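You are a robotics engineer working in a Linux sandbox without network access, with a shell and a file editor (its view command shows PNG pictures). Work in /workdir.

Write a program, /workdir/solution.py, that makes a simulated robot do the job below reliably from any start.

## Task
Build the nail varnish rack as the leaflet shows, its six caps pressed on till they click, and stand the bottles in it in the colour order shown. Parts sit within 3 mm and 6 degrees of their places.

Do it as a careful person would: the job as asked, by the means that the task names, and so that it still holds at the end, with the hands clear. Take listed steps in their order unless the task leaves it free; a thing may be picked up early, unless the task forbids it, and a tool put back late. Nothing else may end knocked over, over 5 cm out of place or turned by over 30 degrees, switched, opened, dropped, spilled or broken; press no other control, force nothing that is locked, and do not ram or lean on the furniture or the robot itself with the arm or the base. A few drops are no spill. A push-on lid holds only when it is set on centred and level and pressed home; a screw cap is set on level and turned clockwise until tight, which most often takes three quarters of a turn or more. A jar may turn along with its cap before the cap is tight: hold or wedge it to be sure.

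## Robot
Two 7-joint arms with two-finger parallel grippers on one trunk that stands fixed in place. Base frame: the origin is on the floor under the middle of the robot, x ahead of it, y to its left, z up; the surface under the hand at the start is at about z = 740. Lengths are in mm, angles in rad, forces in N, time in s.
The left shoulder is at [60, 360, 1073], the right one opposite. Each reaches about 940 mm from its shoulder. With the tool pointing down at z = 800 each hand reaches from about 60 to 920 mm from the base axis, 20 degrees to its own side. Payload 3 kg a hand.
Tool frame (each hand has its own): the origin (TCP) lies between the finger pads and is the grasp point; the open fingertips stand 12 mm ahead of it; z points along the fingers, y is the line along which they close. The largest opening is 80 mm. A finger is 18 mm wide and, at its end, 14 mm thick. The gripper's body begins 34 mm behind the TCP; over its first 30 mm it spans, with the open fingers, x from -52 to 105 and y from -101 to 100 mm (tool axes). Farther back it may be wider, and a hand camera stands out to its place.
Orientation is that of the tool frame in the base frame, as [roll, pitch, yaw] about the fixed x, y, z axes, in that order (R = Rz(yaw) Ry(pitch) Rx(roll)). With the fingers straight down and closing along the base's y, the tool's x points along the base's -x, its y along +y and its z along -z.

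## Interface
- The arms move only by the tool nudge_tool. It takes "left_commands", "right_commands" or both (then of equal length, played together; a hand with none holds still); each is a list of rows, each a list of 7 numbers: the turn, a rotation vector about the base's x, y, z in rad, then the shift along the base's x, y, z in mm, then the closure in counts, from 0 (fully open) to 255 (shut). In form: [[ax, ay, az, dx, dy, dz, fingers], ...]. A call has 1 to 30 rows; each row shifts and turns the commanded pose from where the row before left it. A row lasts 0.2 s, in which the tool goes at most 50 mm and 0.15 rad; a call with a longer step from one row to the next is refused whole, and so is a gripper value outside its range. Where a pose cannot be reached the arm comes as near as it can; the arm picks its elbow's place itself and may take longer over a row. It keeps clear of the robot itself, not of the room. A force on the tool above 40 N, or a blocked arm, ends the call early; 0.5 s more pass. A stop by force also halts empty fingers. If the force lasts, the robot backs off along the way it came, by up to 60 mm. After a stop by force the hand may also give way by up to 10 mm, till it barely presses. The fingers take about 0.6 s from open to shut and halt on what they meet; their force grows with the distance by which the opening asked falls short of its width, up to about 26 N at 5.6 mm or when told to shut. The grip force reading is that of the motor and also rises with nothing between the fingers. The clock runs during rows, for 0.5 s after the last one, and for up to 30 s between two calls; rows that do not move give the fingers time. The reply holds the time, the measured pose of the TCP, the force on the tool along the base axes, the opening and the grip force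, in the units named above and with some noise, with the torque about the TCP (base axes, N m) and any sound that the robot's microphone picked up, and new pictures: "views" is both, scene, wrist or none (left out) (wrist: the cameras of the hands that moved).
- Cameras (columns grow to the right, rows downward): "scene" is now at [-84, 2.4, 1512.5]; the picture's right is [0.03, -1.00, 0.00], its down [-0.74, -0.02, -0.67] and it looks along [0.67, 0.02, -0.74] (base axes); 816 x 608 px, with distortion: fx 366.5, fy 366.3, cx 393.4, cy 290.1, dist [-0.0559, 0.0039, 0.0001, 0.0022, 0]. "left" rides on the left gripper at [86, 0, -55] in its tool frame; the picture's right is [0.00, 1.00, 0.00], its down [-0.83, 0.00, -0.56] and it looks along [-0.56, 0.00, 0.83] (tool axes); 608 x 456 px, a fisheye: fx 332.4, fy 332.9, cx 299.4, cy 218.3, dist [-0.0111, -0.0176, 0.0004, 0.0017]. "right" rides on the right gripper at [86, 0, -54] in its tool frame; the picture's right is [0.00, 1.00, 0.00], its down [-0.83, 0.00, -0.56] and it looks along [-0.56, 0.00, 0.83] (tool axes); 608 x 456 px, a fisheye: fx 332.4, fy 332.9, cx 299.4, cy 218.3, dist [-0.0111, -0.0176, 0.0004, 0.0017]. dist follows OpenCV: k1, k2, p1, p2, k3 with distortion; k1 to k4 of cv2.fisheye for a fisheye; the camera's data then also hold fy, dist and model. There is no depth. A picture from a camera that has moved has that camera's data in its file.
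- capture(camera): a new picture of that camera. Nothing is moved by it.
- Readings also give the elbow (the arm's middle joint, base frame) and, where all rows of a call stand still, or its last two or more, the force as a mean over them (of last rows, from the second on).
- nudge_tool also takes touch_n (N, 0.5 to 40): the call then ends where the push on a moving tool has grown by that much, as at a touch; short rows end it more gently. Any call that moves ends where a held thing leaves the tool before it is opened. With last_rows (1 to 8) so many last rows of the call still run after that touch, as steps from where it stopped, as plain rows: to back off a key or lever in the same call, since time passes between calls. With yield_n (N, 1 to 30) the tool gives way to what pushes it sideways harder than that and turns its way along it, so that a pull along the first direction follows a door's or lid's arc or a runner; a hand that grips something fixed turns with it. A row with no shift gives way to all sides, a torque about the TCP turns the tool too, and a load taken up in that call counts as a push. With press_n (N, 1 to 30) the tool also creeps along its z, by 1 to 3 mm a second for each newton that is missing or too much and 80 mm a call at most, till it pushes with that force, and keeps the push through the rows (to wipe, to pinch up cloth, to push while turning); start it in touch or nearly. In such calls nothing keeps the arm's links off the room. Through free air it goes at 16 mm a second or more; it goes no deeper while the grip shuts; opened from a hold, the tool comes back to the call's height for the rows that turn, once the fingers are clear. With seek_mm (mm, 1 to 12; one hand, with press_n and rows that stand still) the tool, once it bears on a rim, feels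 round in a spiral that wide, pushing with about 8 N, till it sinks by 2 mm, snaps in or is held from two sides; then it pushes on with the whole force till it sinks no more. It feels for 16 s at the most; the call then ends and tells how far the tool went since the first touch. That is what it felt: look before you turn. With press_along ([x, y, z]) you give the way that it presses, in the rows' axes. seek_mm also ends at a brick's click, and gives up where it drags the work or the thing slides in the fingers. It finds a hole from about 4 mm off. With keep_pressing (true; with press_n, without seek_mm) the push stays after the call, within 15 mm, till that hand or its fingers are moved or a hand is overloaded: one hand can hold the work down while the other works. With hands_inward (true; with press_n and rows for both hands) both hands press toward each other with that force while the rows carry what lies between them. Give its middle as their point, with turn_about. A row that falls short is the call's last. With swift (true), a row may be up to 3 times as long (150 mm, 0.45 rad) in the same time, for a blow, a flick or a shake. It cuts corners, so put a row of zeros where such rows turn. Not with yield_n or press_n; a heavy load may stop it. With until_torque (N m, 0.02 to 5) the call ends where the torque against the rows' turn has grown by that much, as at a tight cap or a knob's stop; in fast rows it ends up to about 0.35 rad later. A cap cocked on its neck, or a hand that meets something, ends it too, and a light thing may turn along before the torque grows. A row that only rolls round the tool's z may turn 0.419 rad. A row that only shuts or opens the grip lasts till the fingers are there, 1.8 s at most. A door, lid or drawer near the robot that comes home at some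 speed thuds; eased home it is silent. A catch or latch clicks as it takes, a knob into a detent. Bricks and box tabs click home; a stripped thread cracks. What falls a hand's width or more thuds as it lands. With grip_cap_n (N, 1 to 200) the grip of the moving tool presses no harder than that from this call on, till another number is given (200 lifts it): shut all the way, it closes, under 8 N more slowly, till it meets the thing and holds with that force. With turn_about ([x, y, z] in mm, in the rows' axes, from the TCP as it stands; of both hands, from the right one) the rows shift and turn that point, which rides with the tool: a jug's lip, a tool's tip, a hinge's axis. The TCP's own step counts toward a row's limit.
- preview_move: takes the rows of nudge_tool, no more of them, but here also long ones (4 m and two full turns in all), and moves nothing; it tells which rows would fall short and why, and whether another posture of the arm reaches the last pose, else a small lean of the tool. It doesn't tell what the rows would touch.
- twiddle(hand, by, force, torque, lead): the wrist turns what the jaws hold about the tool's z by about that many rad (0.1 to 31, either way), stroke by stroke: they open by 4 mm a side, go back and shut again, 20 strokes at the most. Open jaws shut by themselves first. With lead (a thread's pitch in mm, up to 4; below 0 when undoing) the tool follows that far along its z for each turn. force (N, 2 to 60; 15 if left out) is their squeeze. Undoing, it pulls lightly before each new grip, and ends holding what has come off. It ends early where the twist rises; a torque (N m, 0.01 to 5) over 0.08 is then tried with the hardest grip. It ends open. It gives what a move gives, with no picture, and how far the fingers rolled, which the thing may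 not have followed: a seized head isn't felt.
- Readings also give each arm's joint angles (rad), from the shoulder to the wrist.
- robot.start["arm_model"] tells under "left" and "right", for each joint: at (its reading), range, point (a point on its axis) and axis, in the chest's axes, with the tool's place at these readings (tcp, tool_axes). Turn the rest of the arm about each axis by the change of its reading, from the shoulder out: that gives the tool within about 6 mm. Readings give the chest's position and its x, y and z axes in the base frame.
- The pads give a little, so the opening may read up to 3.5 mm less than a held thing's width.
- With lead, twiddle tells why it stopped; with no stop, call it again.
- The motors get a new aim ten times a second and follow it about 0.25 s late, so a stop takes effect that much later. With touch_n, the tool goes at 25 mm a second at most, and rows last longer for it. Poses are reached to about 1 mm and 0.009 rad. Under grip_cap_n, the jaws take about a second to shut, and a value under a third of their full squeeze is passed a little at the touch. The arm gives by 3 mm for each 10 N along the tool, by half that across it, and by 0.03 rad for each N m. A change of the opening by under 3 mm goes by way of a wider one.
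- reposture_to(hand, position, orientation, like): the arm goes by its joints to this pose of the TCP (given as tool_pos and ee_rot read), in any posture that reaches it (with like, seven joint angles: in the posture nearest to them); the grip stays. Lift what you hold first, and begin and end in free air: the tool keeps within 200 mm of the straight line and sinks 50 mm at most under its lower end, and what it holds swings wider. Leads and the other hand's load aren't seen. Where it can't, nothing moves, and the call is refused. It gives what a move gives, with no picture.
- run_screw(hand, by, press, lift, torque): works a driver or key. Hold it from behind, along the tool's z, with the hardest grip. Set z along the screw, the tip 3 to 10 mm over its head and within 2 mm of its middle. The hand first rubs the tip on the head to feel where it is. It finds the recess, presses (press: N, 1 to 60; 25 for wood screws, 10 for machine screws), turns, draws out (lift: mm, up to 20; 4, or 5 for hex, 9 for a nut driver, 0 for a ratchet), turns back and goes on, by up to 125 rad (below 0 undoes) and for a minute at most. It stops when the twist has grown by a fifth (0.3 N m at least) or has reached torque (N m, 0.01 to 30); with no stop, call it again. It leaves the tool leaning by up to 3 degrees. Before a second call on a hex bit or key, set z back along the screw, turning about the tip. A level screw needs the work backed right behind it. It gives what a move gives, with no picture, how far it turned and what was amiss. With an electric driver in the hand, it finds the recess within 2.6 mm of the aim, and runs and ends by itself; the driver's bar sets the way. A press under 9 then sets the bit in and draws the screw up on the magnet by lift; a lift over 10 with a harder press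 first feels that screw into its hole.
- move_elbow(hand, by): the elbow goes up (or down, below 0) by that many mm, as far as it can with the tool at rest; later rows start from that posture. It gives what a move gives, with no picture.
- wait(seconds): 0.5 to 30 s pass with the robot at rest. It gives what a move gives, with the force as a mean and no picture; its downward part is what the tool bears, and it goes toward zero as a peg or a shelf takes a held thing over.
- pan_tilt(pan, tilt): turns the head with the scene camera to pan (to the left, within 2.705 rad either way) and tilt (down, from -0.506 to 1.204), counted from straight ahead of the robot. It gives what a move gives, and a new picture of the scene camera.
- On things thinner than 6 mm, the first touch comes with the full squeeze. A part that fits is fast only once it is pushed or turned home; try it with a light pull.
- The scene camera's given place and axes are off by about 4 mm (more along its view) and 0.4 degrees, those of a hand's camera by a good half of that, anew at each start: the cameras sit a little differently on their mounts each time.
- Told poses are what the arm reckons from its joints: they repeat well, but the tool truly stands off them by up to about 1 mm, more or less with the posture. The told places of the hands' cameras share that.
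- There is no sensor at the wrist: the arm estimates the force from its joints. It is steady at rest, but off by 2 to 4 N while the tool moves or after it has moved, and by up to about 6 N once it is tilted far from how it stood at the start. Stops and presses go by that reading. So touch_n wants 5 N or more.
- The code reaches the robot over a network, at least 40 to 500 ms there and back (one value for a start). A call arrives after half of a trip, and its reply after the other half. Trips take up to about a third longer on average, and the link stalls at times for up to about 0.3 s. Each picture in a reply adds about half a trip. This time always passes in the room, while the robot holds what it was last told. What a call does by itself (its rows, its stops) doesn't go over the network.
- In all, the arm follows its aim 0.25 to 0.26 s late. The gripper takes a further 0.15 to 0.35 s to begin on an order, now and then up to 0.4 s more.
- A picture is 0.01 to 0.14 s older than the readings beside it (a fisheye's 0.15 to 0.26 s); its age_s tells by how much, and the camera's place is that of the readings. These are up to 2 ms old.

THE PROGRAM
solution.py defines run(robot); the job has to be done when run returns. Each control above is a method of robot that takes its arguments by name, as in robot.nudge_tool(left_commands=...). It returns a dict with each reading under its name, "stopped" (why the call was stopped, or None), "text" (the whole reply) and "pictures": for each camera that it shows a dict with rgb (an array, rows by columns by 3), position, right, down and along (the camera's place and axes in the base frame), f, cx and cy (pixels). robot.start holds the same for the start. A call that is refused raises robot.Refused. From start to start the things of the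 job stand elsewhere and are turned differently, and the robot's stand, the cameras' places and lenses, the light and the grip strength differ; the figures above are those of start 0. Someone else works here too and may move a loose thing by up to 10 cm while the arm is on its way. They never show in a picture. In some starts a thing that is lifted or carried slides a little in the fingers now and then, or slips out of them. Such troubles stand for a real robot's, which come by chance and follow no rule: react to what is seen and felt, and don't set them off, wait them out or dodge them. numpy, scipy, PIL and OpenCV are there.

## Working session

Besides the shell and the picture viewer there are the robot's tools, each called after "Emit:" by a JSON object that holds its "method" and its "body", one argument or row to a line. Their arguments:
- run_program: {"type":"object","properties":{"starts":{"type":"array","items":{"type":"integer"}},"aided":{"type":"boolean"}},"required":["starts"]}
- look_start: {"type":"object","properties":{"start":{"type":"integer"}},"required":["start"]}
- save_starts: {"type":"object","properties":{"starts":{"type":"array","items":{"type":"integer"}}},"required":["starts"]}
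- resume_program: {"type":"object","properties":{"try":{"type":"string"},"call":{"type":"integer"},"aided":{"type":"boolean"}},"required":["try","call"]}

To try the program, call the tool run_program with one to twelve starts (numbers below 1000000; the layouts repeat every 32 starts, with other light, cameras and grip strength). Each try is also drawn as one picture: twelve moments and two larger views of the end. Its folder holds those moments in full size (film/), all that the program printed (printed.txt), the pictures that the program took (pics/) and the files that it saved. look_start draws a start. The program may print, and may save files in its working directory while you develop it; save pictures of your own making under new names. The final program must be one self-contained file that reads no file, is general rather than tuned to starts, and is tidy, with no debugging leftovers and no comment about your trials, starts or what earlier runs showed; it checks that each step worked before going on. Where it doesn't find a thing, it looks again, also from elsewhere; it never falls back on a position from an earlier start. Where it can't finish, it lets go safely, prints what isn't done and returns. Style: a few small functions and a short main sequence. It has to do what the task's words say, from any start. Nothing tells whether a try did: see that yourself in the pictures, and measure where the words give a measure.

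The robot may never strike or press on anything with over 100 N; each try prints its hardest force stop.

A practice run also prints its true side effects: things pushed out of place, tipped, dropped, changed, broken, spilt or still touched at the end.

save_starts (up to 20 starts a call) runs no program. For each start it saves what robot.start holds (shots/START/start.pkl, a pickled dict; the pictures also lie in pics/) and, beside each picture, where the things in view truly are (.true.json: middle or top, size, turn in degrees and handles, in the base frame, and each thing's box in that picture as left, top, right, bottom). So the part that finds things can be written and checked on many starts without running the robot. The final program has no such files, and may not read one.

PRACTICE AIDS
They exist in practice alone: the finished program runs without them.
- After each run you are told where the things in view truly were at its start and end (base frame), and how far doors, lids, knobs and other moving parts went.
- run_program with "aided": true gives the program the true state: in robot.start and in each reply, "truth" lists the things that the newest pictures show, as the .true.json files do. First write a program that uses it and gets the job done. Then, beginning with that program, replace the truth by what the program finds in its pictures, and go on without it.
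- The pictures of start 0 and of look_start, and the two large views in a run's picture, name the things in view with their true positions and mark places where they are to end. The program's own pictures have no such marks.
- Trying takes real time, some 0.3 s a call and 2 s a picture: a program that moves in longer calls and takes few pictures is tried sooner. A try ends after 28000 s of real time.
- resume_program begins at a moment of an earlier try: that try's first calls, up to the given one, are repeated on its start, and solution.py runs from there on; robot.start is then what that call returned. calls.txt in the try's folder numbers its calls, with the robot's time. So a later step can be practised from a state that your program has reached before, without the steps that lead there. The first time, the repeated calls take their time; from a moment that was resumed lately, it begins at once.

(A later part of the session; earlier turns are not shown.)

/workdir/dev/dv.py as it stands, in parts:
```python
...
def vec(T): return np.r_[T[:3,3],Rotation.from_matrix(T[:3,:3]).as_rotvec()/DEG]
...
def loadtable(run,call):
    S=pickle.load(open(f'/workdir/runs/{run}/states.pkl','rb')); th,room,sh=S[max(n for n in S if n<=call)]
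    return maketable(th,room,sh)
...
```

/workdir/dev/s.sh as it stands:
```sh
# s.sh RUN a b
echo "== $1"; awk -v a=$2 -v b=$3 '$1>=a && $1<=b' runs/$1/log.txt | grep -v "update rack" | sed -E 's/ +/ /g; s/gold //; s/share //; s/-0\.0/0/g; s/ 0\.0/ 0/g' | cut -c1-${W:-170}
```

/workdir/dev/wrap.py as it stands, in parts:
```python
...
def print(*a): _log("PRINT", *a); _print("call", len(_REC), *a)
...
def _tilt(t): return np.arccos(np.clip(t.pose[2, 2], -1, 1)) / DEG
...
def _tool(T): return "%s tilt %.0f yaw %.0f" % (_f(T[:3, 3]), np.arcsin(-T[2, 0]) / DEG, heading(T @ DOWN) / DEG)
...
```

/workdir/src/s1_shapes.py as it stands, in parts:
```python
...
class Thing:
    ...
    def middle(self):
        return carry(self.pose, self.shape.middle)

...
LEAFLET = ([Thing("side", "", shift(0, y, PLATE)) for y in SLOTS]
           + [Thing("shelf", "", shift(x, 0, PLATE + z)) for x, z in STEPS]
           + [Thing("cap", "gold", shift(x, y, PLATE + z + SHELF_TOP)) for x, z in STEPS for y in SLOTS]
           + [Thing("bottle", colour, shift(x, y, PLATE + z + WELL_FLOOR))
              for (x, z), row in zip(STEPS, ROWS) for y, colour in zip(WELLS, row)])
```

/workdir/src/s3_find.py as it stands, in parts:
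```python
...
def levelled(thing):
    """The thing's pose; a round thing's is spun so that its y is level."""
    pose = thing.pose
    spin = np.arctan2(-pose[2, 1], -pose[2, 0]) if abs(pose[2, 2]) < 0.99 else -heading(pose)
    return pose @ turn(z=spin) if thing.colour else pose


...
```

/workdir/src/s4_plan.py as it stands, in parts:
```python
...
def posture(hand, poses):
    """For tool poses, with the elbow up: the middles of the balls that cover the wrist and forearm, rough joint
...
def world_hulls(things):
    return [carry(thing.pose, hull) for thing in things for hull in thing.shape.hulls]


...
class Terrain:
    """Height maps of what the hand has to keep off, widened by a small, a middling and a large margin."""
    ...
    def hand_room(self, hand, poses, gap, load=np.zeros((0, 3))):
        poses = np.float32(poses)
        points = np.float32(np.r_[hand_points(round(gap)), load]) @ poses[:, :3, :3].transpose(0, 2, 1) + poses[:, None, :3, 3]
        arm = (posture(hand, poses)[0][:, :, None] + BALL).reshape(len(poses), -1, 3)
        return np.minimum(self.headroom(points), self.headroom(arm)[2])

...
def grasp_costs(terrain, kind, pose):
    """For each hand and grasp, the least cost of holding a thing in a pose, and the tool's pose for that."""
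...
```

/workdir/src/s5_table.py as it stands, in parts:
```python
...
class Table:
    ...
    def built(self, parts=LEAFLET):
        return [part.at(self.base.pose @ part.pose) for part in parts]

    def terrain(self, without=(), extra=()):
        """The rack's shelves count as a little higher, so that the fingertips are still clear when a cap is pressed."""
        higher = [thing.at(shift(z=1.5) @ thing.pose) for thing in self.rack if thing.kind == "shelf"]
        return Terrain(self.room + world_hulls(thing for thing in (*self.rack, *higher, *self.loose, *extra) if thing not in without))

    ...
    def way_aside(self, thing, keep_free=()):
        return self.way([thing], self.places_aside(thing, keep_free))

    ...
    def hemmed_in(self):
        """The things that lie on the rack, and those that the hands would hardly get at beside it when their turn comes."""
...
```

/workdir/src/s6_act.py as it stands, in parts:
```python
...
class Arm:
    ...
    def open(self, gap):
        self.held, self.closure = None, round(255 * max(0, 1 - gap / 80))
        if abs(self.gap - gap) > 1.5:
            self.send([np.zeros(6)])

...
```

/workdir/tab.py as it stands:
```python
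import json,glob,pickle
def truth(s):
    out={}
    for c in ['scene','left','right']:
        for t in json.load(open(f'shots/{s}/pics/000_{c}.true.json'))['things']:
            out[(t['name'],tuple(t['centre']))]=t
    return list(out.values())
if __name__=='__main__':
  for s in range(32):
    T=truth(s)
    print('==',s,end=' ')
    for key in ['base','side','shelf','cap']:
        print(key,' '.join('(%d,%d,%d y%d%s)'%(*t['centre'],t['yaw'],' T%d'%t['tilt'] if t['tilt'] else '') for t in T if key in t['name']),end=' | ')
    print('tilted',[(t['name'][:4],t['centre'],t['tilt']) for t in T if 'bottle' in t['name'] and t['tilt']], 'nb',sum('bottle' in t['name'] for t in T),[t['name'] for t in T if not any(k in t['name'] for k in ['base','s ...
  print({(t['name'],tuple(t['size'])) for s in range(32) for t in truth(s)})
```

```bash
cd /workdir && cat dev/dv.py dev/pics.py dev/calls.py dev/ed.py
```

```text
import os; os.environ["OPENBLAS_NUM_THREADS"]="1"
import glob,pickle,sys,time,json
sys.path.insert(0,'/workdir'); sys.path.insert(0,'/workdir/dev')
for f in sorted(glob.glob('/workdir/src/s*.py')): exec(compile(open(f).read(),f,'exec'))
exec(compile(open('/workdir/dev/wrap.py').read(),'/workdir/dev/wrap.py','exec')); print=_print
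from cam0 import tile,save,grid as gridlines,Cam
from tab import truth
np.set_printoptions(precision=2,suppress=True,linewidth=170)
def toolpose(reply,h):
    T=shift(*reply[h+'_tool_pos']); T[:3,:3]=Rotation.from_euler('xyz',reply[h+'_ee_rot']).as_matrix(); return T
def vec(T): return np.r_[T[:3,3],Rotation.from_matrix(T[:3,:3]).as_rotvec()/DEG]
def overlay(view,things,others=(),k=2,crop=None,gamma=.7):
    im=cv2.resize((255*(view.rgb/255.)**gamma).astype(np.uint8),None,fx=k,fy=k,interpolation=cv2.INTER_CUBIC)
    P,_=view.outline(things,others)
    for u in view.pixels(P): cv2.circle(im,tuple(((u+.5)*k).astype(int).tolist()),0 if k<3 else 1,(0,255,0),-1)
    if crop:
        m=(view.pixels(things[0].middle)*k).astype(int); c=int(crop*k); im=np.pad(im,((c,c),(c,c),(0,0))); m=np.clip(m,0,[608*k,456*k]).astype(int); im=im[m[1]:m[1]+2*c,m[0]:m[0]+2*c]
    return im[::-1,::-1] if view.fisheye else im
def oldviews(run):
    V={h:[] for h in HANDS}
    for s in pickle.load(open(f'runs/{run}/shots.pkl','rb')):
        if s['model']!='fisheye': continue
        h=s['hand']; T=toolpose(s['reply'],h); V[h].append(View(s,T@MOUNT,Thing('hand',pose=T,shape=hand_shape(80))))
    for h in HANDS:
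        M=camera_mount(V[h])
        for v in V[h]: v.pose=v.hand.pose@M
    return V['left']+V['right']
def compare(t,T):
    c=[q for q in T if t.kind in q['name'] and (t.kind!='bottle' or t.colour in q['name'])]
    if not c: return ''
    q=min(c,key=lambda q:norm(q['centre']-t.middle)); d=t.middle-q['centre']
    if t.kind=='cap' and norm(d)>12: return 'at %s'%t.middle.round()
    tilt=np.arccos(np.clip(t.pose[2,2],-1,1))/DEG
    dy='' if t.colour else ' yaw%+.1f'%((heading(t.pose)/DEG-q['yaw']-90+90)%180-90 if t.kind!='side' else (heading(t.pose)/DEG-q['yaw']-90+180)%360-180)
    return '%s%s tilt%+.0f'%(d.round(1),dy,tilt-q['tilt'])+(' !!!!' if norm(d)>4 or abs(tilt-q['tilt'])>6 else '')
_RUNS={}
def runviews(run):
    """call number -> View (with calibrated mounts), and the replies"""
    if run in _RUNS: return _RUNS[run]
    start,rec=pickle.load(open(f'/workdir/runs/{run}/rec.pkl','rb'))
    files=sorted(glob.glob(f'/workdir/runs/{run}/pics/*.png'),key=lambda f:int(os.path.basename(f).split('_')[0]))[3:]
    V={}; last=start
    for i,(a,b,r) in enumerate(rec): last={**last,**r}; rec[i]=(a,b,last)
    for (n,(name,k,r)),f in zip([(i+1,c) for i,c in enumerate(rec) if c[0]=='capture'],files):
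        h=k['camera']; p={**r['pictures'][h],'rgb':cv2.imread(f)[...,::-1].copy()}
        if h=='scene': V[n]=View(p); V[n].name=h; continue
        T=toolpose(r,h); V[n]=View(p,T@MOUNT,Thing('hand',pose=T,shape=hand_shape(round(r[h+'_finger_gap'])))); V[n].name=h
    c=f'/workdir/runs/{run}/mounts.pkl'
    if not os.path.exists(c): pickle.dump({h:camera_mount([v for v in V.values() if v.name==h][:4]) for h in HANDS},open(c,'wb'))
    M=pickle.load(open(c,'rb'))
    for v in V.values():
        if v.hand: v.pose=v.hand.pose@M[v.name]
    _RUNS[run]=V,[start]+[r for _,_,r in rec]; return _RUNS[run]
def crop(view,point,mm=22,size=200,gamma=.8):
    u=view.pixels(np.array(point,float)); k=size/2/(mm*view.focal[0]/norm(view.eye-point))
    im=cv2.warpAffine(view.rgb,np.float32([[-k,0,size/2+k*u[0]],[0,-k,size/2+k*u[1]]]),(size,size),flags=cv2.INTER_CUBIC)
    return (255*(im/255.)**gamma).astype(np.uint8)

def loadtable(run,call):
    S=pickle.load(open(f'/workdir/runs/{run}/states.pkl','rb')); th,room,sh=S[max(n for n in S if n<=call)]
    return maketable(th,room,sh)
def maketable(th,room,sh=()):
    t=Table(); th=[Thing(k,c,p,seat=s) for k,c,p,s in th]; t.mat,t.leaflet,t.base=th[:3]; t.rack=[x for x in th if x.seat is not None]; t.loose=[x for x in th[2:] if x.seat is None]; t.room=room; t.shunned=list(sh); return t
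# usage: [K=scale] pics.py RUN a-b c [RUN2 d-e ...] : pictures of these calls (numbered as in calls.txt / log.txt)
import sys,glob,cv2,os; sys.path.insert(0,'/workdir/dev')
from cam0 import tile
ims=[]; k=float(os.environ.get('K',.6))
for rng in sys.argv[1:]:
  if 'start' in rng:
    calls=[int(l.split()[0]) for l in open(f'/workdir/runs/{rng}/calls.txt') if 'capture' in l]
    files=sorted(glob.glob(f'/workdir/runs/{rng}/pics/*.png'),key=lambda f:int(os.path.basename(f).split('_')[0]))[3:]; continue
  a,b=(list(map(int,rng.split('-')))*2)[:2]
  for c,f in zip(calls,files):
    if a<=c<=b:
        im=cv2.imread(f); im=cv2.resize(im[::-1,::-1] if 'scene' not in f else im,(int(608*k),int(456*k)),interpolation=cv2.INTER_AREA); im=(255*(im/255.)**.75).astype('uint8'); cv2.putText(im,str(c),(30,14),0,.5,(0,0,255)); ims.append(im)
cv2.imwrite('/workdir/pics/a.png',tile(ims,min(len(ims),int(2.7/k))))
# calls.py RUN a b: poses, joints and model joints
exec(open('dev/dv.py').read())
start,rec=pickle.load(open(f'runs/{sys.argv[1]}/rec.pkl','rb'))
for n in range(int(sys.argv[2]),int(sys.argv[3])+1):
    name,k,r=rec[n-1]
    if name=='capture': print(n,'capture'); continue
    h=k.get('hand') or ('left' if 'left_commands' in k else 'right'); T=toolpose(r,h)
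    _,j,s=posture(h,T[None]); j[:,::2]*=-np.sign(SHOULDERS[h][1])
    print(n,name[:5],h[0],_tool(T),'gap %.1f'%r[h+'_finger_gap'],'F',_f(r[h+'_contact_force']),*((np.array(r[h+'_joint angles']),j[0],s) if len(sys.argv)>4 else ()),'STOP' if r['stopped'] else '')
import glob
def sub(old,new):
    hits=[f for f in glob.glob('/workdir/src/s*.py')+['/workdir/dev/wrap.py','/workdir/dev/fake.py'] if old in open(f).read()]
    assert len(hits)==1 and open(hits[0]).read().count(old)==1,(old,hits)
    s=open(hits[0]).read(); open(hits[0],'w').write(s.replace(old,new))
def between(a,b,new):
    hits=[f for f in glob.glob('/workdir/src/s*.py') if a in open(f).read()]
    assert len(hits)==1,(a,hits)
    s=open(hits[0]).read(); i=s.index(a); j=s.index(b,i) if b else len(s); open(hits[0],'w').write(s[:i]+new+s[j:])
```

```bash
cd /workdir && K=0.8 python3 dev/pics.py 016_start171 119 143 145 151 169 174 && python3 - <<'P'
import pickle,numpy as np
np.set_printoptions(precision=1,suppress=True)
s,rec=pickle.load(open('runs/016_start171/rec.pkl','rb'))
for n in (102,119,127,129,135,143,145,151,169,174):
    t=rec[n-1][2].get('truth'); t=t['things'] if isinstance(t,dict) else t
    print(n,[(q['name'][-5:],q['centre'],q['tilt']) for q in t if 'side' in q['name'] or 'shelf' in q['name'] and abs(q['centre'][1]+75)<20])
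P
python3 dev/calls.py 016_start171 119 148
```

```text
102 [(' side', [688.0, -163.0, 808.0], 0), (' side', [688.0, 13.0, 808.0], 0)]
119 [(' side', [688.0, -163.0, 808.0], 0), (' side', [688.0, 13.0, 808.0], 0), ('shelf', [641.0, -76.0, 826.0], 0)]
127 [(' side', [690.0, -162.0, 821.0], 8), (' side', [688.0, 13.0, 808.0], 0), ('shelf', [643.0, -75.0, 825.0], 8)]
129 [(' side', [690.0, -158.0, 835.0], 11), (' side', [688.0, 13.0, 808.0], 0), ('shelf', [643.0, -74.0, 826.0], 0)]
135 [(' side', [687.0, -210.0, 766.0], 101), (' side', [688.0, 13.0, 808.0], 0), ('shelf', [642.0, -76.0, 826.0], 4)]
143 [(' side', [687.0, -210.0, 766.0], 101), (' side', [688.0, 13.0, 808.0], 0), ('shelf', [642.0, -74.0, 826.0], 9)]
145 [(' side', [687.0, -210.0, 766.0], 101), (' side', [688.0, 13.0, 808.0], 0), ('shelf', [642.0, -76.0, 826.0], 1)]
151 [(' side', [687.0, -210.0, 766.0], 101), (' side', [688.0, 12.0, 808.0], 2), ('shelf', [643.0, -76.0, 788.0], 0)]
169 [(' side', [687.0, -210.0, 766.0], 101), (' side', [688.0, 12.0, 808.0], 1), ('shelf', [643.0, -76.0, 788.0], 0), ('shelf', [689.0, -76.0, 854.0], 1)]
174 [(' side', [687.0, -210.0, 766.0], 101), (' side', [688.0, 12.0, 808.0], 2), ('shelf', [643.0, -76.0, 788.0], 0), ('shelf', [689.0, -75.0, 802.0], 10)]
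119 capture
120 nudge l [643.7 -74.9 833.6] tilt -0 yaw -90 gap 43.7 F [0.2 -0.6 -1.4] 
121 nudge l [642.3 -76.0 834.4] tilt -0 yaw -90 gap 43.7 F [0.9 -0.5 -1.7] 
122 nudge l [642.6 -77.1 810.2] tilt -1 yaw -90 gap 43.8 F [0.9 -1.5 -0.6] STOP
123 nudge l [642.4 -76.4 824.5] tilt 0 yaw -90 gap 43.7 F [0.8 -0.1 -3.0] 
124 nudge l [642.0 -76.2 849.4] tilt -0 yaw -90 gap 43.7 F [0.4 0.2 -2.5] 
125 repos l [642.0 -76.1 849.8] tilt -0 yaw -90 gap 43.7 F [0.3 0.5 -2.7] 
126 nudge l [643.2 -75.7 832.4] tilt -0 yaw -90 gap 43.7 F [0.5 -0.8 -2.0] 
127 capture
128 nudge l [642.6 -74.5 833.7] tilt 9 yaw -90 gap 43.7 F [-0.1 -0.4 -2.0] 
129 capture
130 nudge l [642.5 -74.9 802.6] tilt 9 yaw -90 gap 43.7 F [0.5 -0.4 -1.2] STOP
131 nudge l [642.6 -74.9 816.6] tilt 9 yaw -90 gap 43.7 F [-0.3 -0.7 -2.5] 
132 nudge l [642.3 -74.5 849.9] tilt 9 yaw -90 gap 43.7 F [0.3 -1.0 -1.8] 
133 repos l [642.6 -74.1 850.1] tilt 9 yaw -90 gap 43.7 F [1.0 -0.4 -1.8] 
134 nudge l [642.3 -75.9 832.9] tilt 9 yaw -89 gap 43.7 F [0.4 0.0 -1.9] 
135 capture
136 nudge l [642.1 -74.8 832.9] tilt 5 yaw -90 gap 43.7 F [0.8 -0.4 -1.7] 
137 nudge l [643.2 -73.8 832.8] tilt 5 yaw -90 gap 43.7 F [0.5 -0.1 -1.6] 
138 nudge l [644.0 -74.4 809.5] tilt 5 yaw -90 gap 43.7 F [-0.6 -0.5 -0.7] STOP
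139 nudge l [643.7 -74.2 824.4] tilt 5 yaw -90 gap 43.7 F [-0.2 -0.5 -2.1] 
140 nudge l [643.6 -73.3 849.3] tilt 5 yaw -90 gap 43.7 F [-0.1 -1.3 -1.2] 
141 repos l [642.5 -75.2 850.0] tilt 5 yaw -90 gap 43.7 F [0.5 -0.7 -1.7] 
142 nudge l [642.6 -74.5 832.7] tilt 6 yaw -90 gap 43.7 F [0.1 -0.5 -2.6] 
143 capture
144 nudge l [642.3 -75.0 833.0] tilt 14 yaw -90 gap 43.7 F [0.7 -0.3 -1.6] 
145 capture
146 nudge l [642.6 -74.1 832.4] tilt 14 yaw -90 gap 43.7 F [0.8 -0.5 -2.0] 
147 nudge l [642.1 -76.4 833.2] tilt 14 yaw -90 gap 43.7 F [1.2 -0.3 -2.6] 
148 nudge l [642.6 -76.3 796.0] tilt 14 yaw -90 gap 43.7 F [0.1 0.5 -0.6] 
```

View /workdir/pics/a.png

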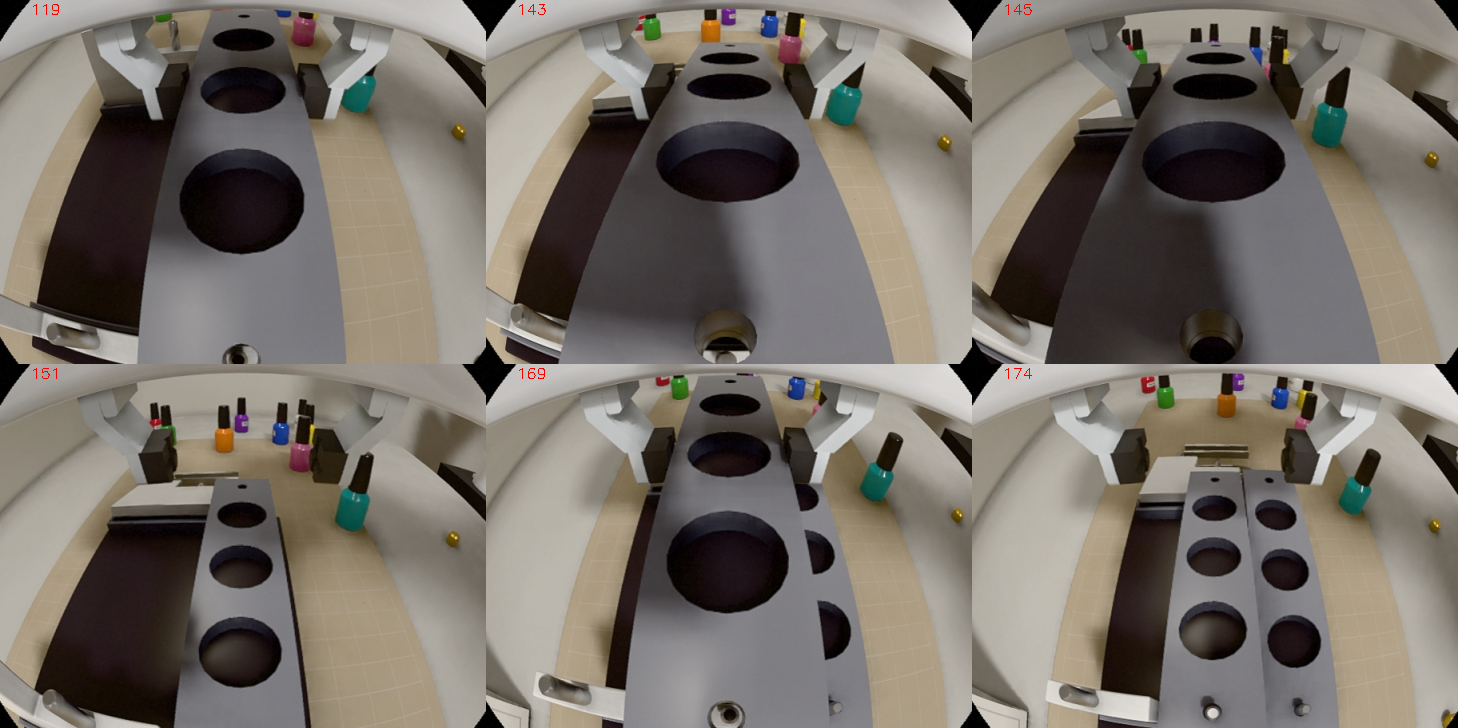

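```bash
cd /workdir && grep "update rack" runs/016_start165/log.txt | sed -n '1p;2p;4p' | sed -E 's/(red|orange|yellow|green|teal|blue|purple|pink|white) [^;]*; //g'; bash dev/s.sh 016_start165 283 330 | head -20; grep "update rack" runs/016_start167/log.txt | sed -n '1p;2p;4p' | sed -E 's/(red|orange|yellow|green|teal|blue|purple|pink|white) [^;]*; //g'; bash dev/s.sh 016_start167 335 390 | head -30; cat dev/stats.py | head -30
```

```text
29   update rack 1 missing []: base 687,74,760 0.61; shelf 639,333,753 0.80; shelf 723,319,754 0.83; shelf 516,53,755 T4 0.68; side 688,-78,799 0.58; side 688,-123,799 0.56; gold 546,334,754 0.54; gold 804,190,755 0.56; gold 654,477,747 0.68; gold 678,530,747 0.72; gold 843,160,749 0.62; gold 838,235,753 T132 0.65
316   update rack 10 missing []: base 688,74,759 0.50; gold 842,161,750 0.62; gold 834,233,756 T129 0.58
404   update rack 10 missing []: base 688,74,759 0.51; gold 843,162,749 0.63; gold 836,235,752 T44 0.56
== 016_start165
285 fit examine cap 1 0.56 [-0.2 -0.1 0] [0.0 0 -0.3] at [843.7 163.1 741.6] T1 
285 fit examine cap 1 0.62 [-0.1 0 0] [0.4 -1.0 0] at [843.7 163.2 741.7] T1 
285 fit examine cap 1 0.62 [0.0 0 0] [0.0 0 0] at [843.7 163.2 741.7] T1 
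285 PRINT Trouble: there is no way to fit the cap.
285 build 
316 update 8 views
316 fit find_rack base 10 0.49 [-1.6 -0.1 1.9] [0.1 -0.1 0.1] at [687.6 74.2 748.5] T0 ERR [-0.4 -0.8 2.5] T0 yaw 0
316 transfer cap left relay cost 23.7 w16 [830.0 233.1 766.9] tilt 21 yaw -0 -> [604.0 300.0 763.4] tilt -30 yaw 0
323 fit examine cap 1 0.35 [0.0 0.7 0.1] [0 0 -0.9] at [828.9 233.9 760.2] T129 
323 fit examine cap 1 0.47 [2.7 1.6 -0.2] [-15.0 -16.1 -2.3] at [830.6 236.6 758.1] T111 
323 fit examine cap 1 0.47 [0.1 0.3 0] [0.0 0 1.3] at [830.7 236.8 758.1] T111 
329 fit examine cap 1 0.51 [-1.2 -0.2 0.9] [0 0 0.3] at [840.6 161.2 744.1] T1 
329 fit examine cap 1 0.57 [4.2 1.7 -0.2] [-1.5 0 -0.7] at [844.8 162.7 743.9] T0 
329 fit examine cap 1 0.58 [-0.1 0.1 0] [0.0 0 0] at [844.7 162.9 743.8] T0 
329 PRINT Trouble: there is no way to fit the cap.
329 build 
29   update rack 1 missing []: base 612,54,757 0.70; shelf 702,370,754 0.86; shelf 405,264,746 0.80; shelf 557,334,752 0.70; side 688,-124,798 0.65; side 688,-78,798 0.69; gold 676,188,754 0.56; gold 762,183,754 0.59; gold 816,134,755 T3 0.71; gold 767,516,748 0.72; gold 893,76,748 0.69; gold 606,501,748 0.71
379   update rack 11 missing []: base 612,53,757 0.56; gold 893,76,747 T13 0.65
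459   update rack 11 missing []: base 612,53,756 0.52; gold 894,77,747 T13 0.60
== 016_start167
336 > touch
336 lower short 1.5 off [-0.2 -0.4] F [-1.1 2.3 1.2] gap 14.6
339 > heard: snap
342 fit check_seat cap 11 0.62 [-0.2 -0.1 -0.3] [0.0 0 -0.2] at [654.7 143.5 851.3] T0 
348 fit examine cap 1 0.71 [0.1 0 -0.1] [0 0 1.1] at [893.9 78.1 740.8] T1 
348 fit examine cap 1 0.76 [-1.1 0 -0.2] [-1.8 12.7 -0.1] at [891.2 78.0 740.7] T14 
348 fit examine cap 1 0.80 [-0.1 0 0] [0 0 0.5] at [891.2 77.9 740.7] T14 
348 PRINT Trouble: there is no way to fit the cap.
348 build 
379 update 8 views
379 fit find_rack base 11 0.52 [-0.6 -0.6 0] [0.2 0.1 0.1] at [611.6 53.2 746.3] T0 ERR [-0.4 -0.8 0.3] T0 yaw -0.6
387 fit examine cap 1 0.63 [-0.5 1.2 0.1] [0 0 6.1] at [891.3 77.3 740.6] T13 
387 fit examine cap 1 0.80 [0 0.2 -0.2] [0.6 -0.7 -0.3] at [891.3 77.5 740.3] T13 
387 fit examine cap 1 0.80 [0 0 0] [0.0 0 -0.2] at [891.3 77.5 740.3] T13 
387 PRINT Trouble: there is no way to fit the cap.
387 build 
import re,sys,glob,collections,numpy as np
S=collections.defaultdict(list); L=collections.defaultdict(list)
for f in [g for a in sys.argv[1:] for g in sorted(glob.glob(f'runs/{a}*/log.txt'))]:
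    for l in open(f):
        m=re.match(r'\d+   fit (\w+) (?:\w+ )?([a-z]+) (\d+) share ([\d.]+)',l)
        if m: S[m[1],m[2],m[3]=='1'].append(float(m[4]))
        m=re.match(r'\d+ transfer (?:\w+ )?(\w+) (?:left|right) (\w+)',l)
        if m: k=m[1],m[2]
        m=re.match(r'\d+   lower short ([-\d.]+)',l)
        if m: L[k].append(float(m[1]))
for k,v in sorted(S.items()): print(k,len(v),np.sort(v)[:5],np.percentile(v,[25,50,90]).round(2))
for k,v in sorted(L.items()): print(k,len(v),dict(sorted(collections.Counter(int(round(x)) for x in v).items())))
```

```bash
cd /workdir && K=0.9 python3 dev/pics.py 016_start165 285 323 329 016_start167 348 387 4; python3 dev/stats.py 014 015 016 | tail -12; cat dev/gutter.py
```

```text
('find_mat', 'mat', True) 64 [0.39 0.42 0.44 0.47 0.49] [0.55 0.61 0.78]
('find_rack', 'base', False) 112 [0.39 0.39 0.39 0.4  0.41] [0.5  0.52 0.57]
('find_rack', 'base', True) 50 [0.49 0.5  0.52 0.53 0.56] [0.59 0.62 0.68]
('bottle', 'SEAT') 219 {-1: 13, 0: 171, 1: 35}
('bottle', 'aside') 88 {-1: 16, 0: 68, 1: 4}
('bottle', 'relay') 32 {-1: 10, 0: 21, 1: 1}
('cap', 'SEAT') 230 {-1: 1, 0: 15, 1: 78, 2: 68, 3: 9, 6: 1, 7: 2, 8: 17, 9: 28, 10: 11}
('cap', 'aside') 26 {-1: 1, 0: 16, 1: 9}
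('cap', 'relay') 14 {0: 13, 1: 1}
('shelf', 'SEAT') 121 {-1: 6, 0: 59, 1: 26, 2: 1, 6: 1, 12: 1, 13: 1, 14: 1, 16: 2, 17: 2, 18: 1, 21: 3, 22: 3, 26: 1, 27: 4, 28: 7, 29: 2}
('shelf', 'aside') 5 {-1: 2, 0: 3}
('side', 'SEAT') 96 {-2: 2, -1: 18, 0: 28, 1: 14, 2: 1, 8: 1, 9: 4, 10: 12, 11: 7, 12: 7, 13: 2}
exec(open('dev/dv.py').read())
t=maketable(*pickle.load(open(f'tables/6.pkl','rb'))); ter=t.terrain(t.loose); rnd=np.random.default_rng(0); t0=time.time()
for name,tilt in (('up',0),('lean',25),('lying',90),('holeup',175)):
    C=[]; bad=[]
    for i in range(50):
        yaw=rnd.uniform(-180,180) if name!='lean' else rnd.normal(0,15); x=rnd.uniform(827,839) if name!='lean' else rnd.uniform(822,830)
        cap=Thing('cap','gold',shift(x,272,750)@turn(*rnd.normal(0,5*DEG,3))@turn(z=yaw*DEG)@turn(y=tilt*DEG)@shift(z=-7))
        cap.pose=shift(z=-(cap.points[:,2]-ground([t.mat],cap.points)).min()+rnd.uniform(-1.5,.5))@cap.pose
        c,_=grasp_costs(ter,'cap',levelled(cap)); C.append(c.min())
        if np.isinf(c.min()): bad.append((round(x),round(yaw)))
    print(name,np.median(C).round(1),len(bad),bad[:12])
print(len(GRASPS['cap']),'%.0f ms'%((time.time()-t0)*5))
```

View /workdir/pics/a.png

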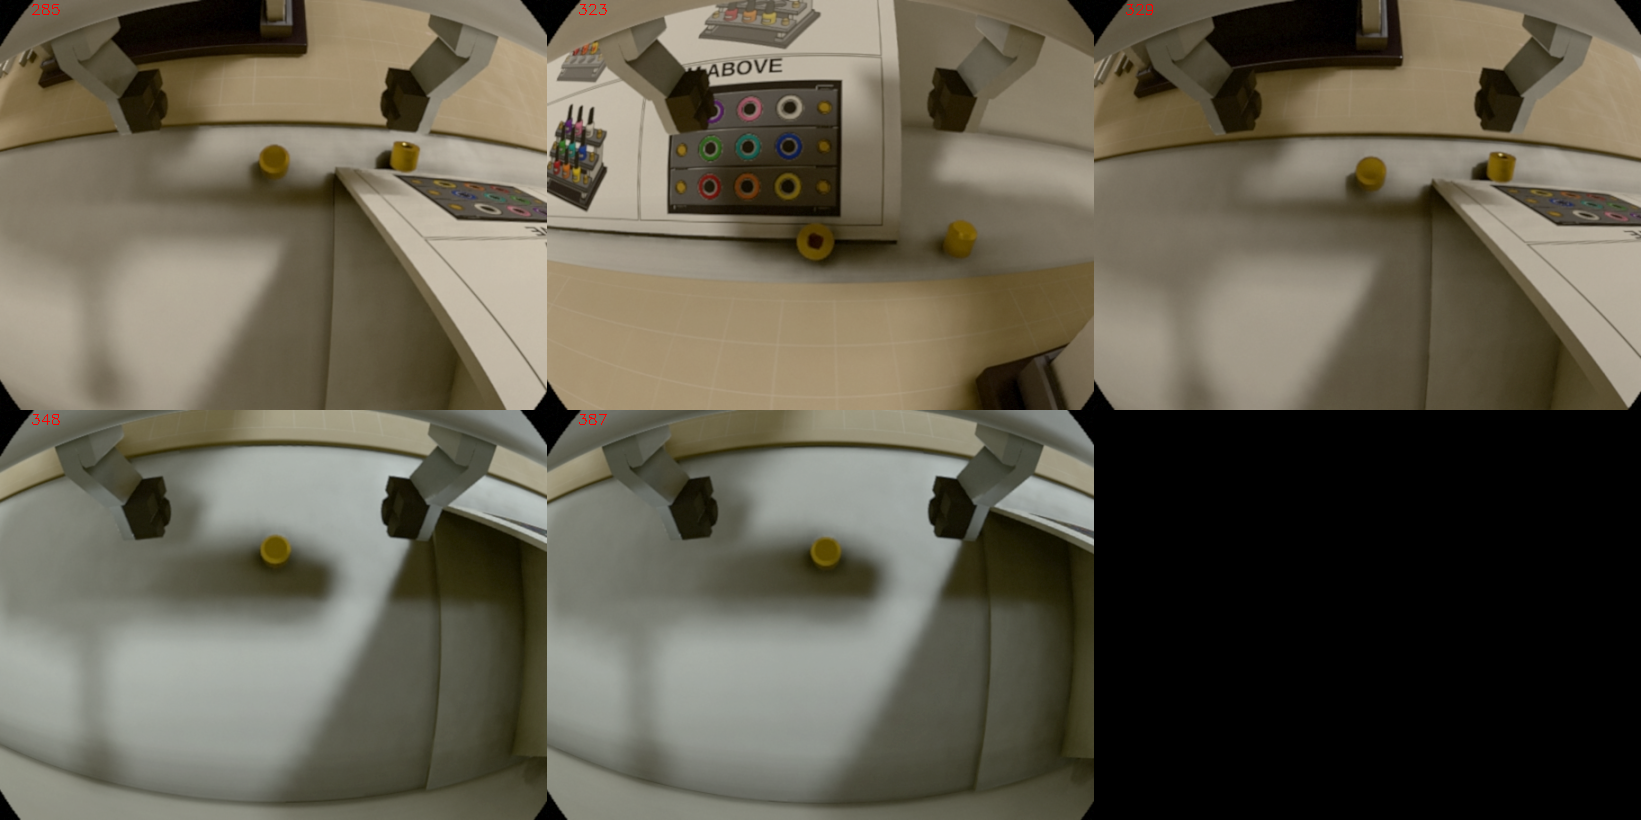

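```bash
cd /workdir && cat src/s1_shapes.py | sed -n 1,221p | grep -v '^$' | sed -n 55,200p
```

```text
    def __init__(self, boxes=(), turned=(), rims=(), step=4.0):
        self.boxes = [np.array([[x - a, y - b, foot], [x + a, y + b, top]], float) for x, y, a, b, foot, top in boxes]
        self.turned = [(np.array([x, y, 0.0]), np.array(profile, float)) for x, y, profile in turned]
        self.step = step
        self.hulls = [np.array(list(itertools.product(*box.T))) for box in self.boxes]
        for axis, profile in self.turned:
            rings = [self.arc(axis, (z, r, 0), (z, r, 2 * np.pi))[:, :3] for z, r in profile]
            self.hulls += [np.vstack(pair) for pair in zip(rings, rings[1:])]
        self.corners = np.vstack(self.hulls)
        self.low, self.high = self.corners.min(0), self.corners.max(0)
        self.middle = (self.low + self.high) / 2
        self.radius = norm(self.corners - self.middle, axis=1).max()
        circles = [self.arc(np.array([x, y, 0.0]), (z, r, 0), (z, r, 2 * np.pi)) for x, y, z, r in rims]
        self.edges = np.vstack([np.zeros((0, 6)), *circles, *self.box_edges()])
    def spaced(self, a, b, length):
        count = max(1, round(length / self.step))
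        return a + np.outer((np.arange(count) + 0.5) / count, np.subtract(b, a))
    def arc(self, axis, a, b):
        """Points and tangents on a turned surface between two places (z, radius, angle)."""
        dz, dr, da = np.subtract(b, a)
        z, r, angle = self.spaced(a, b, norm([dz, dr, da * a[1]])).T
        c, s = np.cos(angle), np.sin(angle)
        return np.c_[axis + np.c_[r * c, r * s, z], unit(np.c_[dr * c - da * r * s, dr * s + da * r * c, dz + 0 * z])]
    def box_edges(self):
        """Points and tangents on the outer edges of the united boxes."""
        for corners in self.hulls[:len(self.boxes)]:
            for a, b in itertools.combinations(corners, 2):
                if np.count_nonzero(a != b) == 1:
                    points = self.spaced(a, b, norm(b - a))
                    around = np.array(list(itertools.product((-0.1, 0.1), repeat=3)))
                    points = points[self.holds(points[:, None] + around).sum(1) == 2]
                    yield np.c_[points, np.tile(unit(b - a), (len(points), 1))]
    def holds(self, points, margin=0.0):
        inside = np.zeros(points.shape[:-1], bool)
        for low, high in self.boxes:
            inside |= ((points > low - margin) & (points < high + margin)).all(-1)
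        for axis, profile in self.turned:
            z = points[..., 2]
            near = norm((points - axis)[..., :2], axis=-1) < np.interp(z, *profile.T) + margin
            inside |= near & (z > profile[0, 0] - margin) & (z < profile[-1, 0] + margin)
        return inside
    def crossed(self, points, eye):
        """Which of the lines from points to `eye` pass through the shape."""
        lines, crossed = eye - points + 1e-9, np.zeros(len(points), bool)
        for index, hull in enumerate(self.hulls):
            inset = 0.15 * (index < len(self.boxes))
            ends = (np.array([hull.min(0) + inset, hull.max(0) - inset])[:, None] - points) / lines
            enters, leaves = ends.min(0).max(1).clip(0), ends.max(0).min(1).clip(None, 1)
            hit = np.flatnonzero(enters < leaves)
            if not inset and len(hit):
                hit = hit[self.holds(points[hit] + np.linspace(enters[hit], leaves[hit], 12)[..., None] * lines[hit], -0.3).any(0)]
            crossed[hit] = True
        return crossed
    def outline(self, eye):
        """The edges, and the silhouette of the turned parts as seen from `eye`."""
        parts = [self.edges]
        for axis, profile in self.turned:
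            x, y, z = eye - axis
            dz, dr = np.diff(profile, axis=0).T
            grazing = np.arccos(np.clip((profile[:-1, 1] + dr / dz * (z - profile[:-1, 0])) / (np.hypot(x, y) + 1e-9), -1, 1))
            angles = np.r_[np.pi * (z < profile[0, 0]), grazing, np.pi * (z > profile[-1, 0])]
            path = np.c_[np.repeat(profile, 2, axis=0), np.repeat(angles, 2)[1:-1]]
            for a, b in zip(path, path[1:]):
                if abs(a[2] - b[2]) > 0.1 or (a[0] != b[0] and 0 < a[2] < np.pi):
                    for side in (1, -1):
                        parts.append(self.arc(axis, *(np.array([a, b]) * (1, 1, side) + (0, 0, np.arctan2(y, x)))))
        return np.vstack(parts)
def slot_walls(y):
    return [(0, y + dy, 73, 1.6, 5, SLOT_TOP) for dy in (-7.5, 7.5)] + [(x, y, 1.5, 9.05, 5, SLOT_TOP) for x in (-71.5, 71.5)]
SHAPES = {
    "mat": Shape([(0, 0, 150, 389.5, 0, MAT_TOP)], step=12),
    "leaflet": Shape([(0.2, 0, 0.2, 210, 0, 296), (-0.2, -132.5, 0.2, 46.5, 10, 78)], step=8),
    "base": Shape([(0, 0, 80, 108, 0, PLATE - 1), *slot_walls(SLOTS[0]), *slot_walls(SLOTS[1])], step=5),
    "side": Shape([(x, 0, 23, 4.9, 0, z) for x, z in STEPS],
                  [(x, 0, [(z, 3), (z + PIN - 1.5, 3), (z + PIN, 2)]) for x, z in STEPS], step=3),
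    "shelf": Shape([(0, 0, 22, 103, 0, SHELF_TOP)], step=3.5,
                   rims=[(0, y, SHELF_TOP, 16.1) for y in WELLS] + [(0, y, SHELF_TOP, 3.75) for y in SLOTS]),
    "cap": Shape(turned=[(0, 0, [(0, 8), (11.6, 8), (14, 6)])], step=1,
                 rims=[(0, 0, 0, 3.75), (0, 0, 0, 8), (0, 0, 11.6, 8), (0, 0, 14, 6)]),
    "bottle": Shape(turned=[(0, 0, [(0, 13.7), (1.5, 14.9), (32.5, 14.9), (39, 9.6), (73.5, 8.5), (75.6, 7.5)])],
                    rims=[(0, 0, 39, 9.6)], step=2.5),
}
@functools.cache
def hand_shape(gap):
    """The fingers and the palm, in the tool frame."""
    fingers = [(0, side * (gap / 2 + thick / 2), wide, thick / 2, foot, top) for side in (1, -1)
               for wide, thick, foot, top in ((9, 14, -8, 12.2), (10, 20, -16, -8), (10.5, 26.5, -34, -16))]
    return Shape(fingers + [(0, 0, 24, 102, -50, -34), (0, 0, 31, 102, -100, -50)], step=50)
@dataclass(eq=False)
class Thing:
    kind: str
    colour: str = ""
    pose: np.ndarray = None
    shape: Shape = None
    seat: np.ndarray = None  # its pose on the base, once it is a part of the rack
    views: list = field(default_factory=list)  # the last pictures that show it where it is
    def __post_init__(self):
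        self.shape = self.shape or SHAPES[self.kind]
    def __str__(self):
        return f"{self.colour} {self.kind}".strip()
    def at(self, pose):
        return Thing(self.kind, self.colour, pose, self.shape)
    @property
    def middle(self):
        return carry(self.pose, self.shape.middle)
    @property
    def points(self):
        return carry(self.pose, np.r_[self.shape.corners, self.shape.edges[:, :3]])
    def holds(self, points, margin=0.0):
        return self.shape.holds(carry(inv(self.pose), points), margin)
# Each part with its pose on the base, in the leaflet's order.
LEAFLET = ([Thing("side", "", shift(0, y, PLATE)) for y in SLOTS]
           + [Thing("shelf", "", shift(x, 0, PLATE + z)) for x, z in STEPS]
           + [Thing("cap", "gold", shift(x, y, PLATE + z + SHELF_TOP)) for x, z in STEPS for y in SLOTS]
           + [Thing("bottle", colour, shift(x, y, PLATE + z + WELL_FLOOR))
              for (x, z), row in zip(STEPS, ROWS) for y, colour in zip(WELLS, row)])
```

```bash
cd /workdir && cat > dev/t1.py <<'P'
exec(open('dev/dv.py').read())
for run,call in (('016_start165',29),('016_start165',316),('016_start167',40),('016_start167',379)):
    t=loadtable(run,call+10); print(run,call,'leaflet',vec(t.leaflet.pose),'mat',vec(t.mat.pose),len(t.rack))
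    for cap in t.loose:
        if cap.kind=='cap' and cap.middle[0]>825:
            for name,ter in (('all',t.terrain([cap])),('room',Terrain(t.room)),('noleaf',Terrain(t.room[:7]+world_hulls(t.rack)))):
                c,tools=grasp_costs(ter,'cap',levelled(cap)); i=np.unravel_index(np.argmin(c),c.shape)
                print('  ',cap.middle.round(),'T%.0f'%_tilt(cap),name,c.min(1).round(1),_tool(tools[i]))
P
python3 dev/t1.py
```

```text
016_start165 29 leaflet [851.86 402.98 746.77   0.17  29.35  -1.99] mat [668.7   67.08 740.     0.     0.    -0.04] 1
   [843. 160. 749.] T0 all [ 2. inf] [839.0 158.4 760.3] tilt 20 yaw 30
   [843. 160. 749.] T0 room [1.5 inf] [838.6 158.1 761.7] tilt 20 yaw 30
   [843. 160. 749.] T0 noleaf [0.6 inf] [840.2 159.0 756.6] tilt -20 yaw -150
   [838. 235. 753.] T132 all [4.6 inf] [831.0 234.3 762.6] tilt -33 yaw -176
   [838. 235. 753.] T132 room [4.3 inf] [830.3 234.2 766.2] tilt 28 yaw 4
   [838. 235. 753.] T132 noleaf [0.6 inf] [835.1 234.6 760.1] tilt -18 yaw -176
016_start165 316 leaflet [851.86 402.98 746.77   0.17  29.35  -1.99] mat [668.7   67.08 740.     0.     0.    -0.04] 10
   [842. 161. 750.] T1 all [inf inf] [841.7 161.0 758.1] tilt 0 yaw 0
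   [842. 161. 750.] T1 room [1.3 inf] [838.1 158.9 761.4] tilt 21 yaw 30
   [842. 161. 750.] T1 noleaf [0.8 inf] [840.3 161.0 758.0] tilt -10 yaw 180
   [834. 233. 756.] T129 all [1.9 inf] [830.7 233.1 765.0] tilt 21 yaw -0
   [834. 233. 756.] T129 room [1.9 inf] [830.7 233.1 765.0] tilt 21 yaw -0
   [834. 233. 756.] T129 noleaf [0.1 inf] [833.5 233.1 763.7] tilt 6 yaw -0
016_start167 40 leaflet [854.13 387.15 746.88  -0.26  29.6   -0.14] mat [668.05  70.48 740.    -0.     0.    -0.1 ] 1
   [894.  78. 747.] T4 all [inf inf] [894.4 77.9 755.2] tilt -4 yaw 0
   [894.  78. 747.] T4 room [4.1 inf] [884.5 75.2 756.6] tilt -46 yaw -165
   [894.  78. 747.] T4 noleaf [ 3. inf] [887.1 79.9 756.8] tilt -36 yaw 166
016_start167 379 leaflet [854.13 387.15 746.88  -0.26  29.6   -0.14] mat [668.05  70.48 740.    -0.     0.    -0.1 ] 11
   [893.  78. 747.] T14 all [inf inf] [894.7 78.2 755.3] tilt -14 yaw 4
   [893.  78. 747.] T14 room [3.5 inf] [884.1 77.5 755.8] tilt -46 yaw -176
   [893.  78. 747.] T14 noleaf [inf inf] [894.7 78.2 755.3] tilt -14 yaw 4
```

```bash
cd /workdir && grep -E "transfer|push" runs/016_start167/log.txt | head -3 | cut -c1-170; grep -E "transfer|push" runs/016_start165/log.txt | head -3 | cut -c1-170; cat > dev/t1.py <<'P'
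exec(open('dev/dv.py').read())
for run,call in (('016_start165',29),('016_start167',60)):
    t=loadtable(run,call); print(run,call,len(t.rack),[str(x)+str(x.middle.round()) for x in t.hemmed_in()])
    for cap in t.loose:
        if cap.kind=='cap' and cap.middle[0]>825:
            for name,ter in (('all',t.terrain([cap])),('now',t.terrain(t.loose)),('then',t.terrain(t.loose,t.built(LEAFLET[:10]))),('nobase',t.terrain([cap,t.base]))):
                c,tools=grasp_costs(ter,'cap',levelled(cap)); i=np.unravel_index(np.argmin(c),c.shape)
                print('  ',cap.middle.round(),'T%.0f'%_tilt(cap),name,c.min(1).round(1),np.isfinite(c).sum(),_tool(tools[i]),ter.hand_room('left',tools[i][None],28).T,posture('left',tools[i][None])[2])
            print(t.way_aside(cap) and t.way_aside(cap)[1].cost)
P
python3 dev/t1.py; grep -n "def levelled" -A12 src/s*.py; grep -n "def settled" -A14 src/s*.py
```

```text
29 transfer gold cap left aside cost 13.0 w16 [884.2 74.0 758.5] tilt -40 yaw -165 -> [436.4 127.8 757.3] tilt -40 yaw -15
37 transfer gold cap left aside cost 3.6 w16 [814.2 134.0 762.8] tilt 11 yaw -1 -> [407.0 1.0 754.9] tilt 10 yaw -45
60 transfer green bottle left aside cost 3.0 w18 [743.2 63.5 803.2] tilt 0 yaw -30 -> [418.0 110.0 797.0] tilt 0 yaw -30
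29 transfer gold cap left aside cost 3.0 w16 [804.3 189.7 762.9] tilt -0 yaw 0 -> [458.0 230.0 755.0] tilt 0 yaw -15
51 transfer side left SEAT cost 4.2 w10 [719.5 -77.8 826.7] tilt -20 yaw 180 -> [719.5 161.6 838.5] tilt -20 yaw 180
73 transfer side right SEAT cost 3.0 w10 [721.2 -123.4 826.5] tilt 0 yaw 0 -> [720.5 -12.6 836.8] tilt -0 yaw -0
016_start165 29 1 ['gold cap[804. 190. 755.]']
   [843. 160. 749.] T0 all [ 2. inf] 21 [839.0 158.4 760.3] tilt 20 yaw 30 [[ 5.78  2.42 -9.89]] [0.03]
   [843. 160. 749.] T0 now [1.5 inf] 21 [838.6 158.1 761.7] tilt 20 yaw 30 [[7.19 7.19 1.35]] [0.03]
   [843. 160. 749.] T0 then [3.9 inf] 4 [841.2 160.4 756.9] tilt -10 yaw 180 [[   3.35  -25.53 -101.55]] [0.77]
   [843. 160. 749.] T0 nobase [ 2. inf] 26 [839.0 158.4 760.3] tilt 20 yaw 30 [[ 5.78  2.42 -9.89]] [0.03]
6.353978176321979
   [838. 235. 753.] T132 all [4.6 inf] 3 [831.0 234.3 762.6] tilt -33 yaw -176 [[  2.26  -4.74 -14.74]] [0.21]
   [838. 235. 753.] T132 now [4.3 inf] 5 [830.3 234.2 766.2] tilt 28 yaw 4 [[ 4.66  1.66 -9.34]] [0.01]
   [838. 235. 753.] T132 then [5.7 inf] 3 [830.0 235.1 763.8] tilt -31 yaw -159 [[  1.67  -5.33 -15.33]] [0.19]
   [838. 235. 753.] T132 nobase [4.6 inf] 3 [831.0 234.3 762.6] tilt -33 yaw -176 [[  2.26  -4.74 -14.74]] [0.21]
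27.091688598354033
016_start167 60 1 ['gold cap[894.  78. 747.]']
   [894.  78. 747.] T4 all [inf inf] 0 [894.4 77.9 755.2] tilt -4 yaw 0 [[-129.81 -132.81 -143.81]] [inf]
   [894.  78. 747.] T4 now [4.1 inf] 1 [884.5 75.2 756.6] tilt -46 yaw -165 [[1.51 1.51 1.51]] [1.38]
   [894.  78. 747.] T4 then [inf inf] 0 [894.4 77.9 755.2] tilt -4 yaw 0 [[-129.81 -132.81 -143.81]] [inf]
   [894.  78. 747.] T4 nobase [inf inf] 0 [894.4 77.9 755.2] tilt -4 yaw 0 [[-129.81 -132.81 -143.81]] [inf]
None
src/s3_find.py:38:def levelled(thing):
src/s3_find.py-39-    """The thing's pose; a round thing's is spun so that its y is level."""
src/s3_find.py-40-    pose = thing.pose
src/s3_find.py-41-    spin = np.arctan2(-pose[2, 1], -pose[2, 0]) if abs(pose[2, 2]) < 0.99 else -heading(pose)
src/s3_find.py-42-    return pose @ turn(z=spin) if thing.colour else pose
src/s3_find.py-43-
src/s3_find.py-44-
src/s3_find.py-45-def settled(mat, thing):
src/s3_find.py-46-    """The pose of a thing once it has fallen into the nearest way of resting."""
src/s3_find.py-47-    pose = levelled(thing)
src/s3_find.py-48-    rest = max(RESTS[thing.kind], key=lambda rest: rest[2, :3] @ pose[2, :3])
src/s3_find.py-49-    up = pose[:3, :3] @ rest[2, :3]
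src/s3_find.py-50-    level = turn(*unit(np.cross(up, UP)) * np.arccos(min(up[2], 1))) @ pose @ inv(rest)
src/s3_find.py:45:def settled(mat, thing):
src/s3_find.py-46-    """The pose of a thing once it has fallen into the nearest way of resting."""
src/s3_find.py-47-    pose = levelled(thing)
src/s3_find.py-48-    rest = max(RESTS[thing.kind], key=lambda rest: rest[2, :3] @ pose[2, :3])
src/s3_find.py-49-    up = pose[:3, :3] @ rest[2, :3]
src/s3_find.py-50-    level = turn(*unit(np.cross(up, UP)) * np.arccos(min(up[2], 1))) @ pose @ inv(rest)
src/s3_find.py-51-    return shift(*thing.middle[:2], ground([mat], thing.middle)) @ turn(z=heading(level)) @ rest @ inv(pose) @ thing.pose
src/s3_find.py-52-
src/s3_find.py-53-
src/s3_find.py-54-def best_views(views, things, others):
src/s3_find.py-55-    """The nearest of the pictures that show a good part of the things."""
src/s3_find.py-56-    others, shape = [other for other in others if other not in things], things[0].shape
src/s3_find.py-57-    views = sorted(views, key=lambda view: norm(view.eye - things[0].middle))
src/s3_find.py-58-    return list(itertools.islice((view for view in views if len(view.outline(things, others)[0]) * shape.step > 3.5 * shape.radius), 4))
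src/s3_find.py-59-
```

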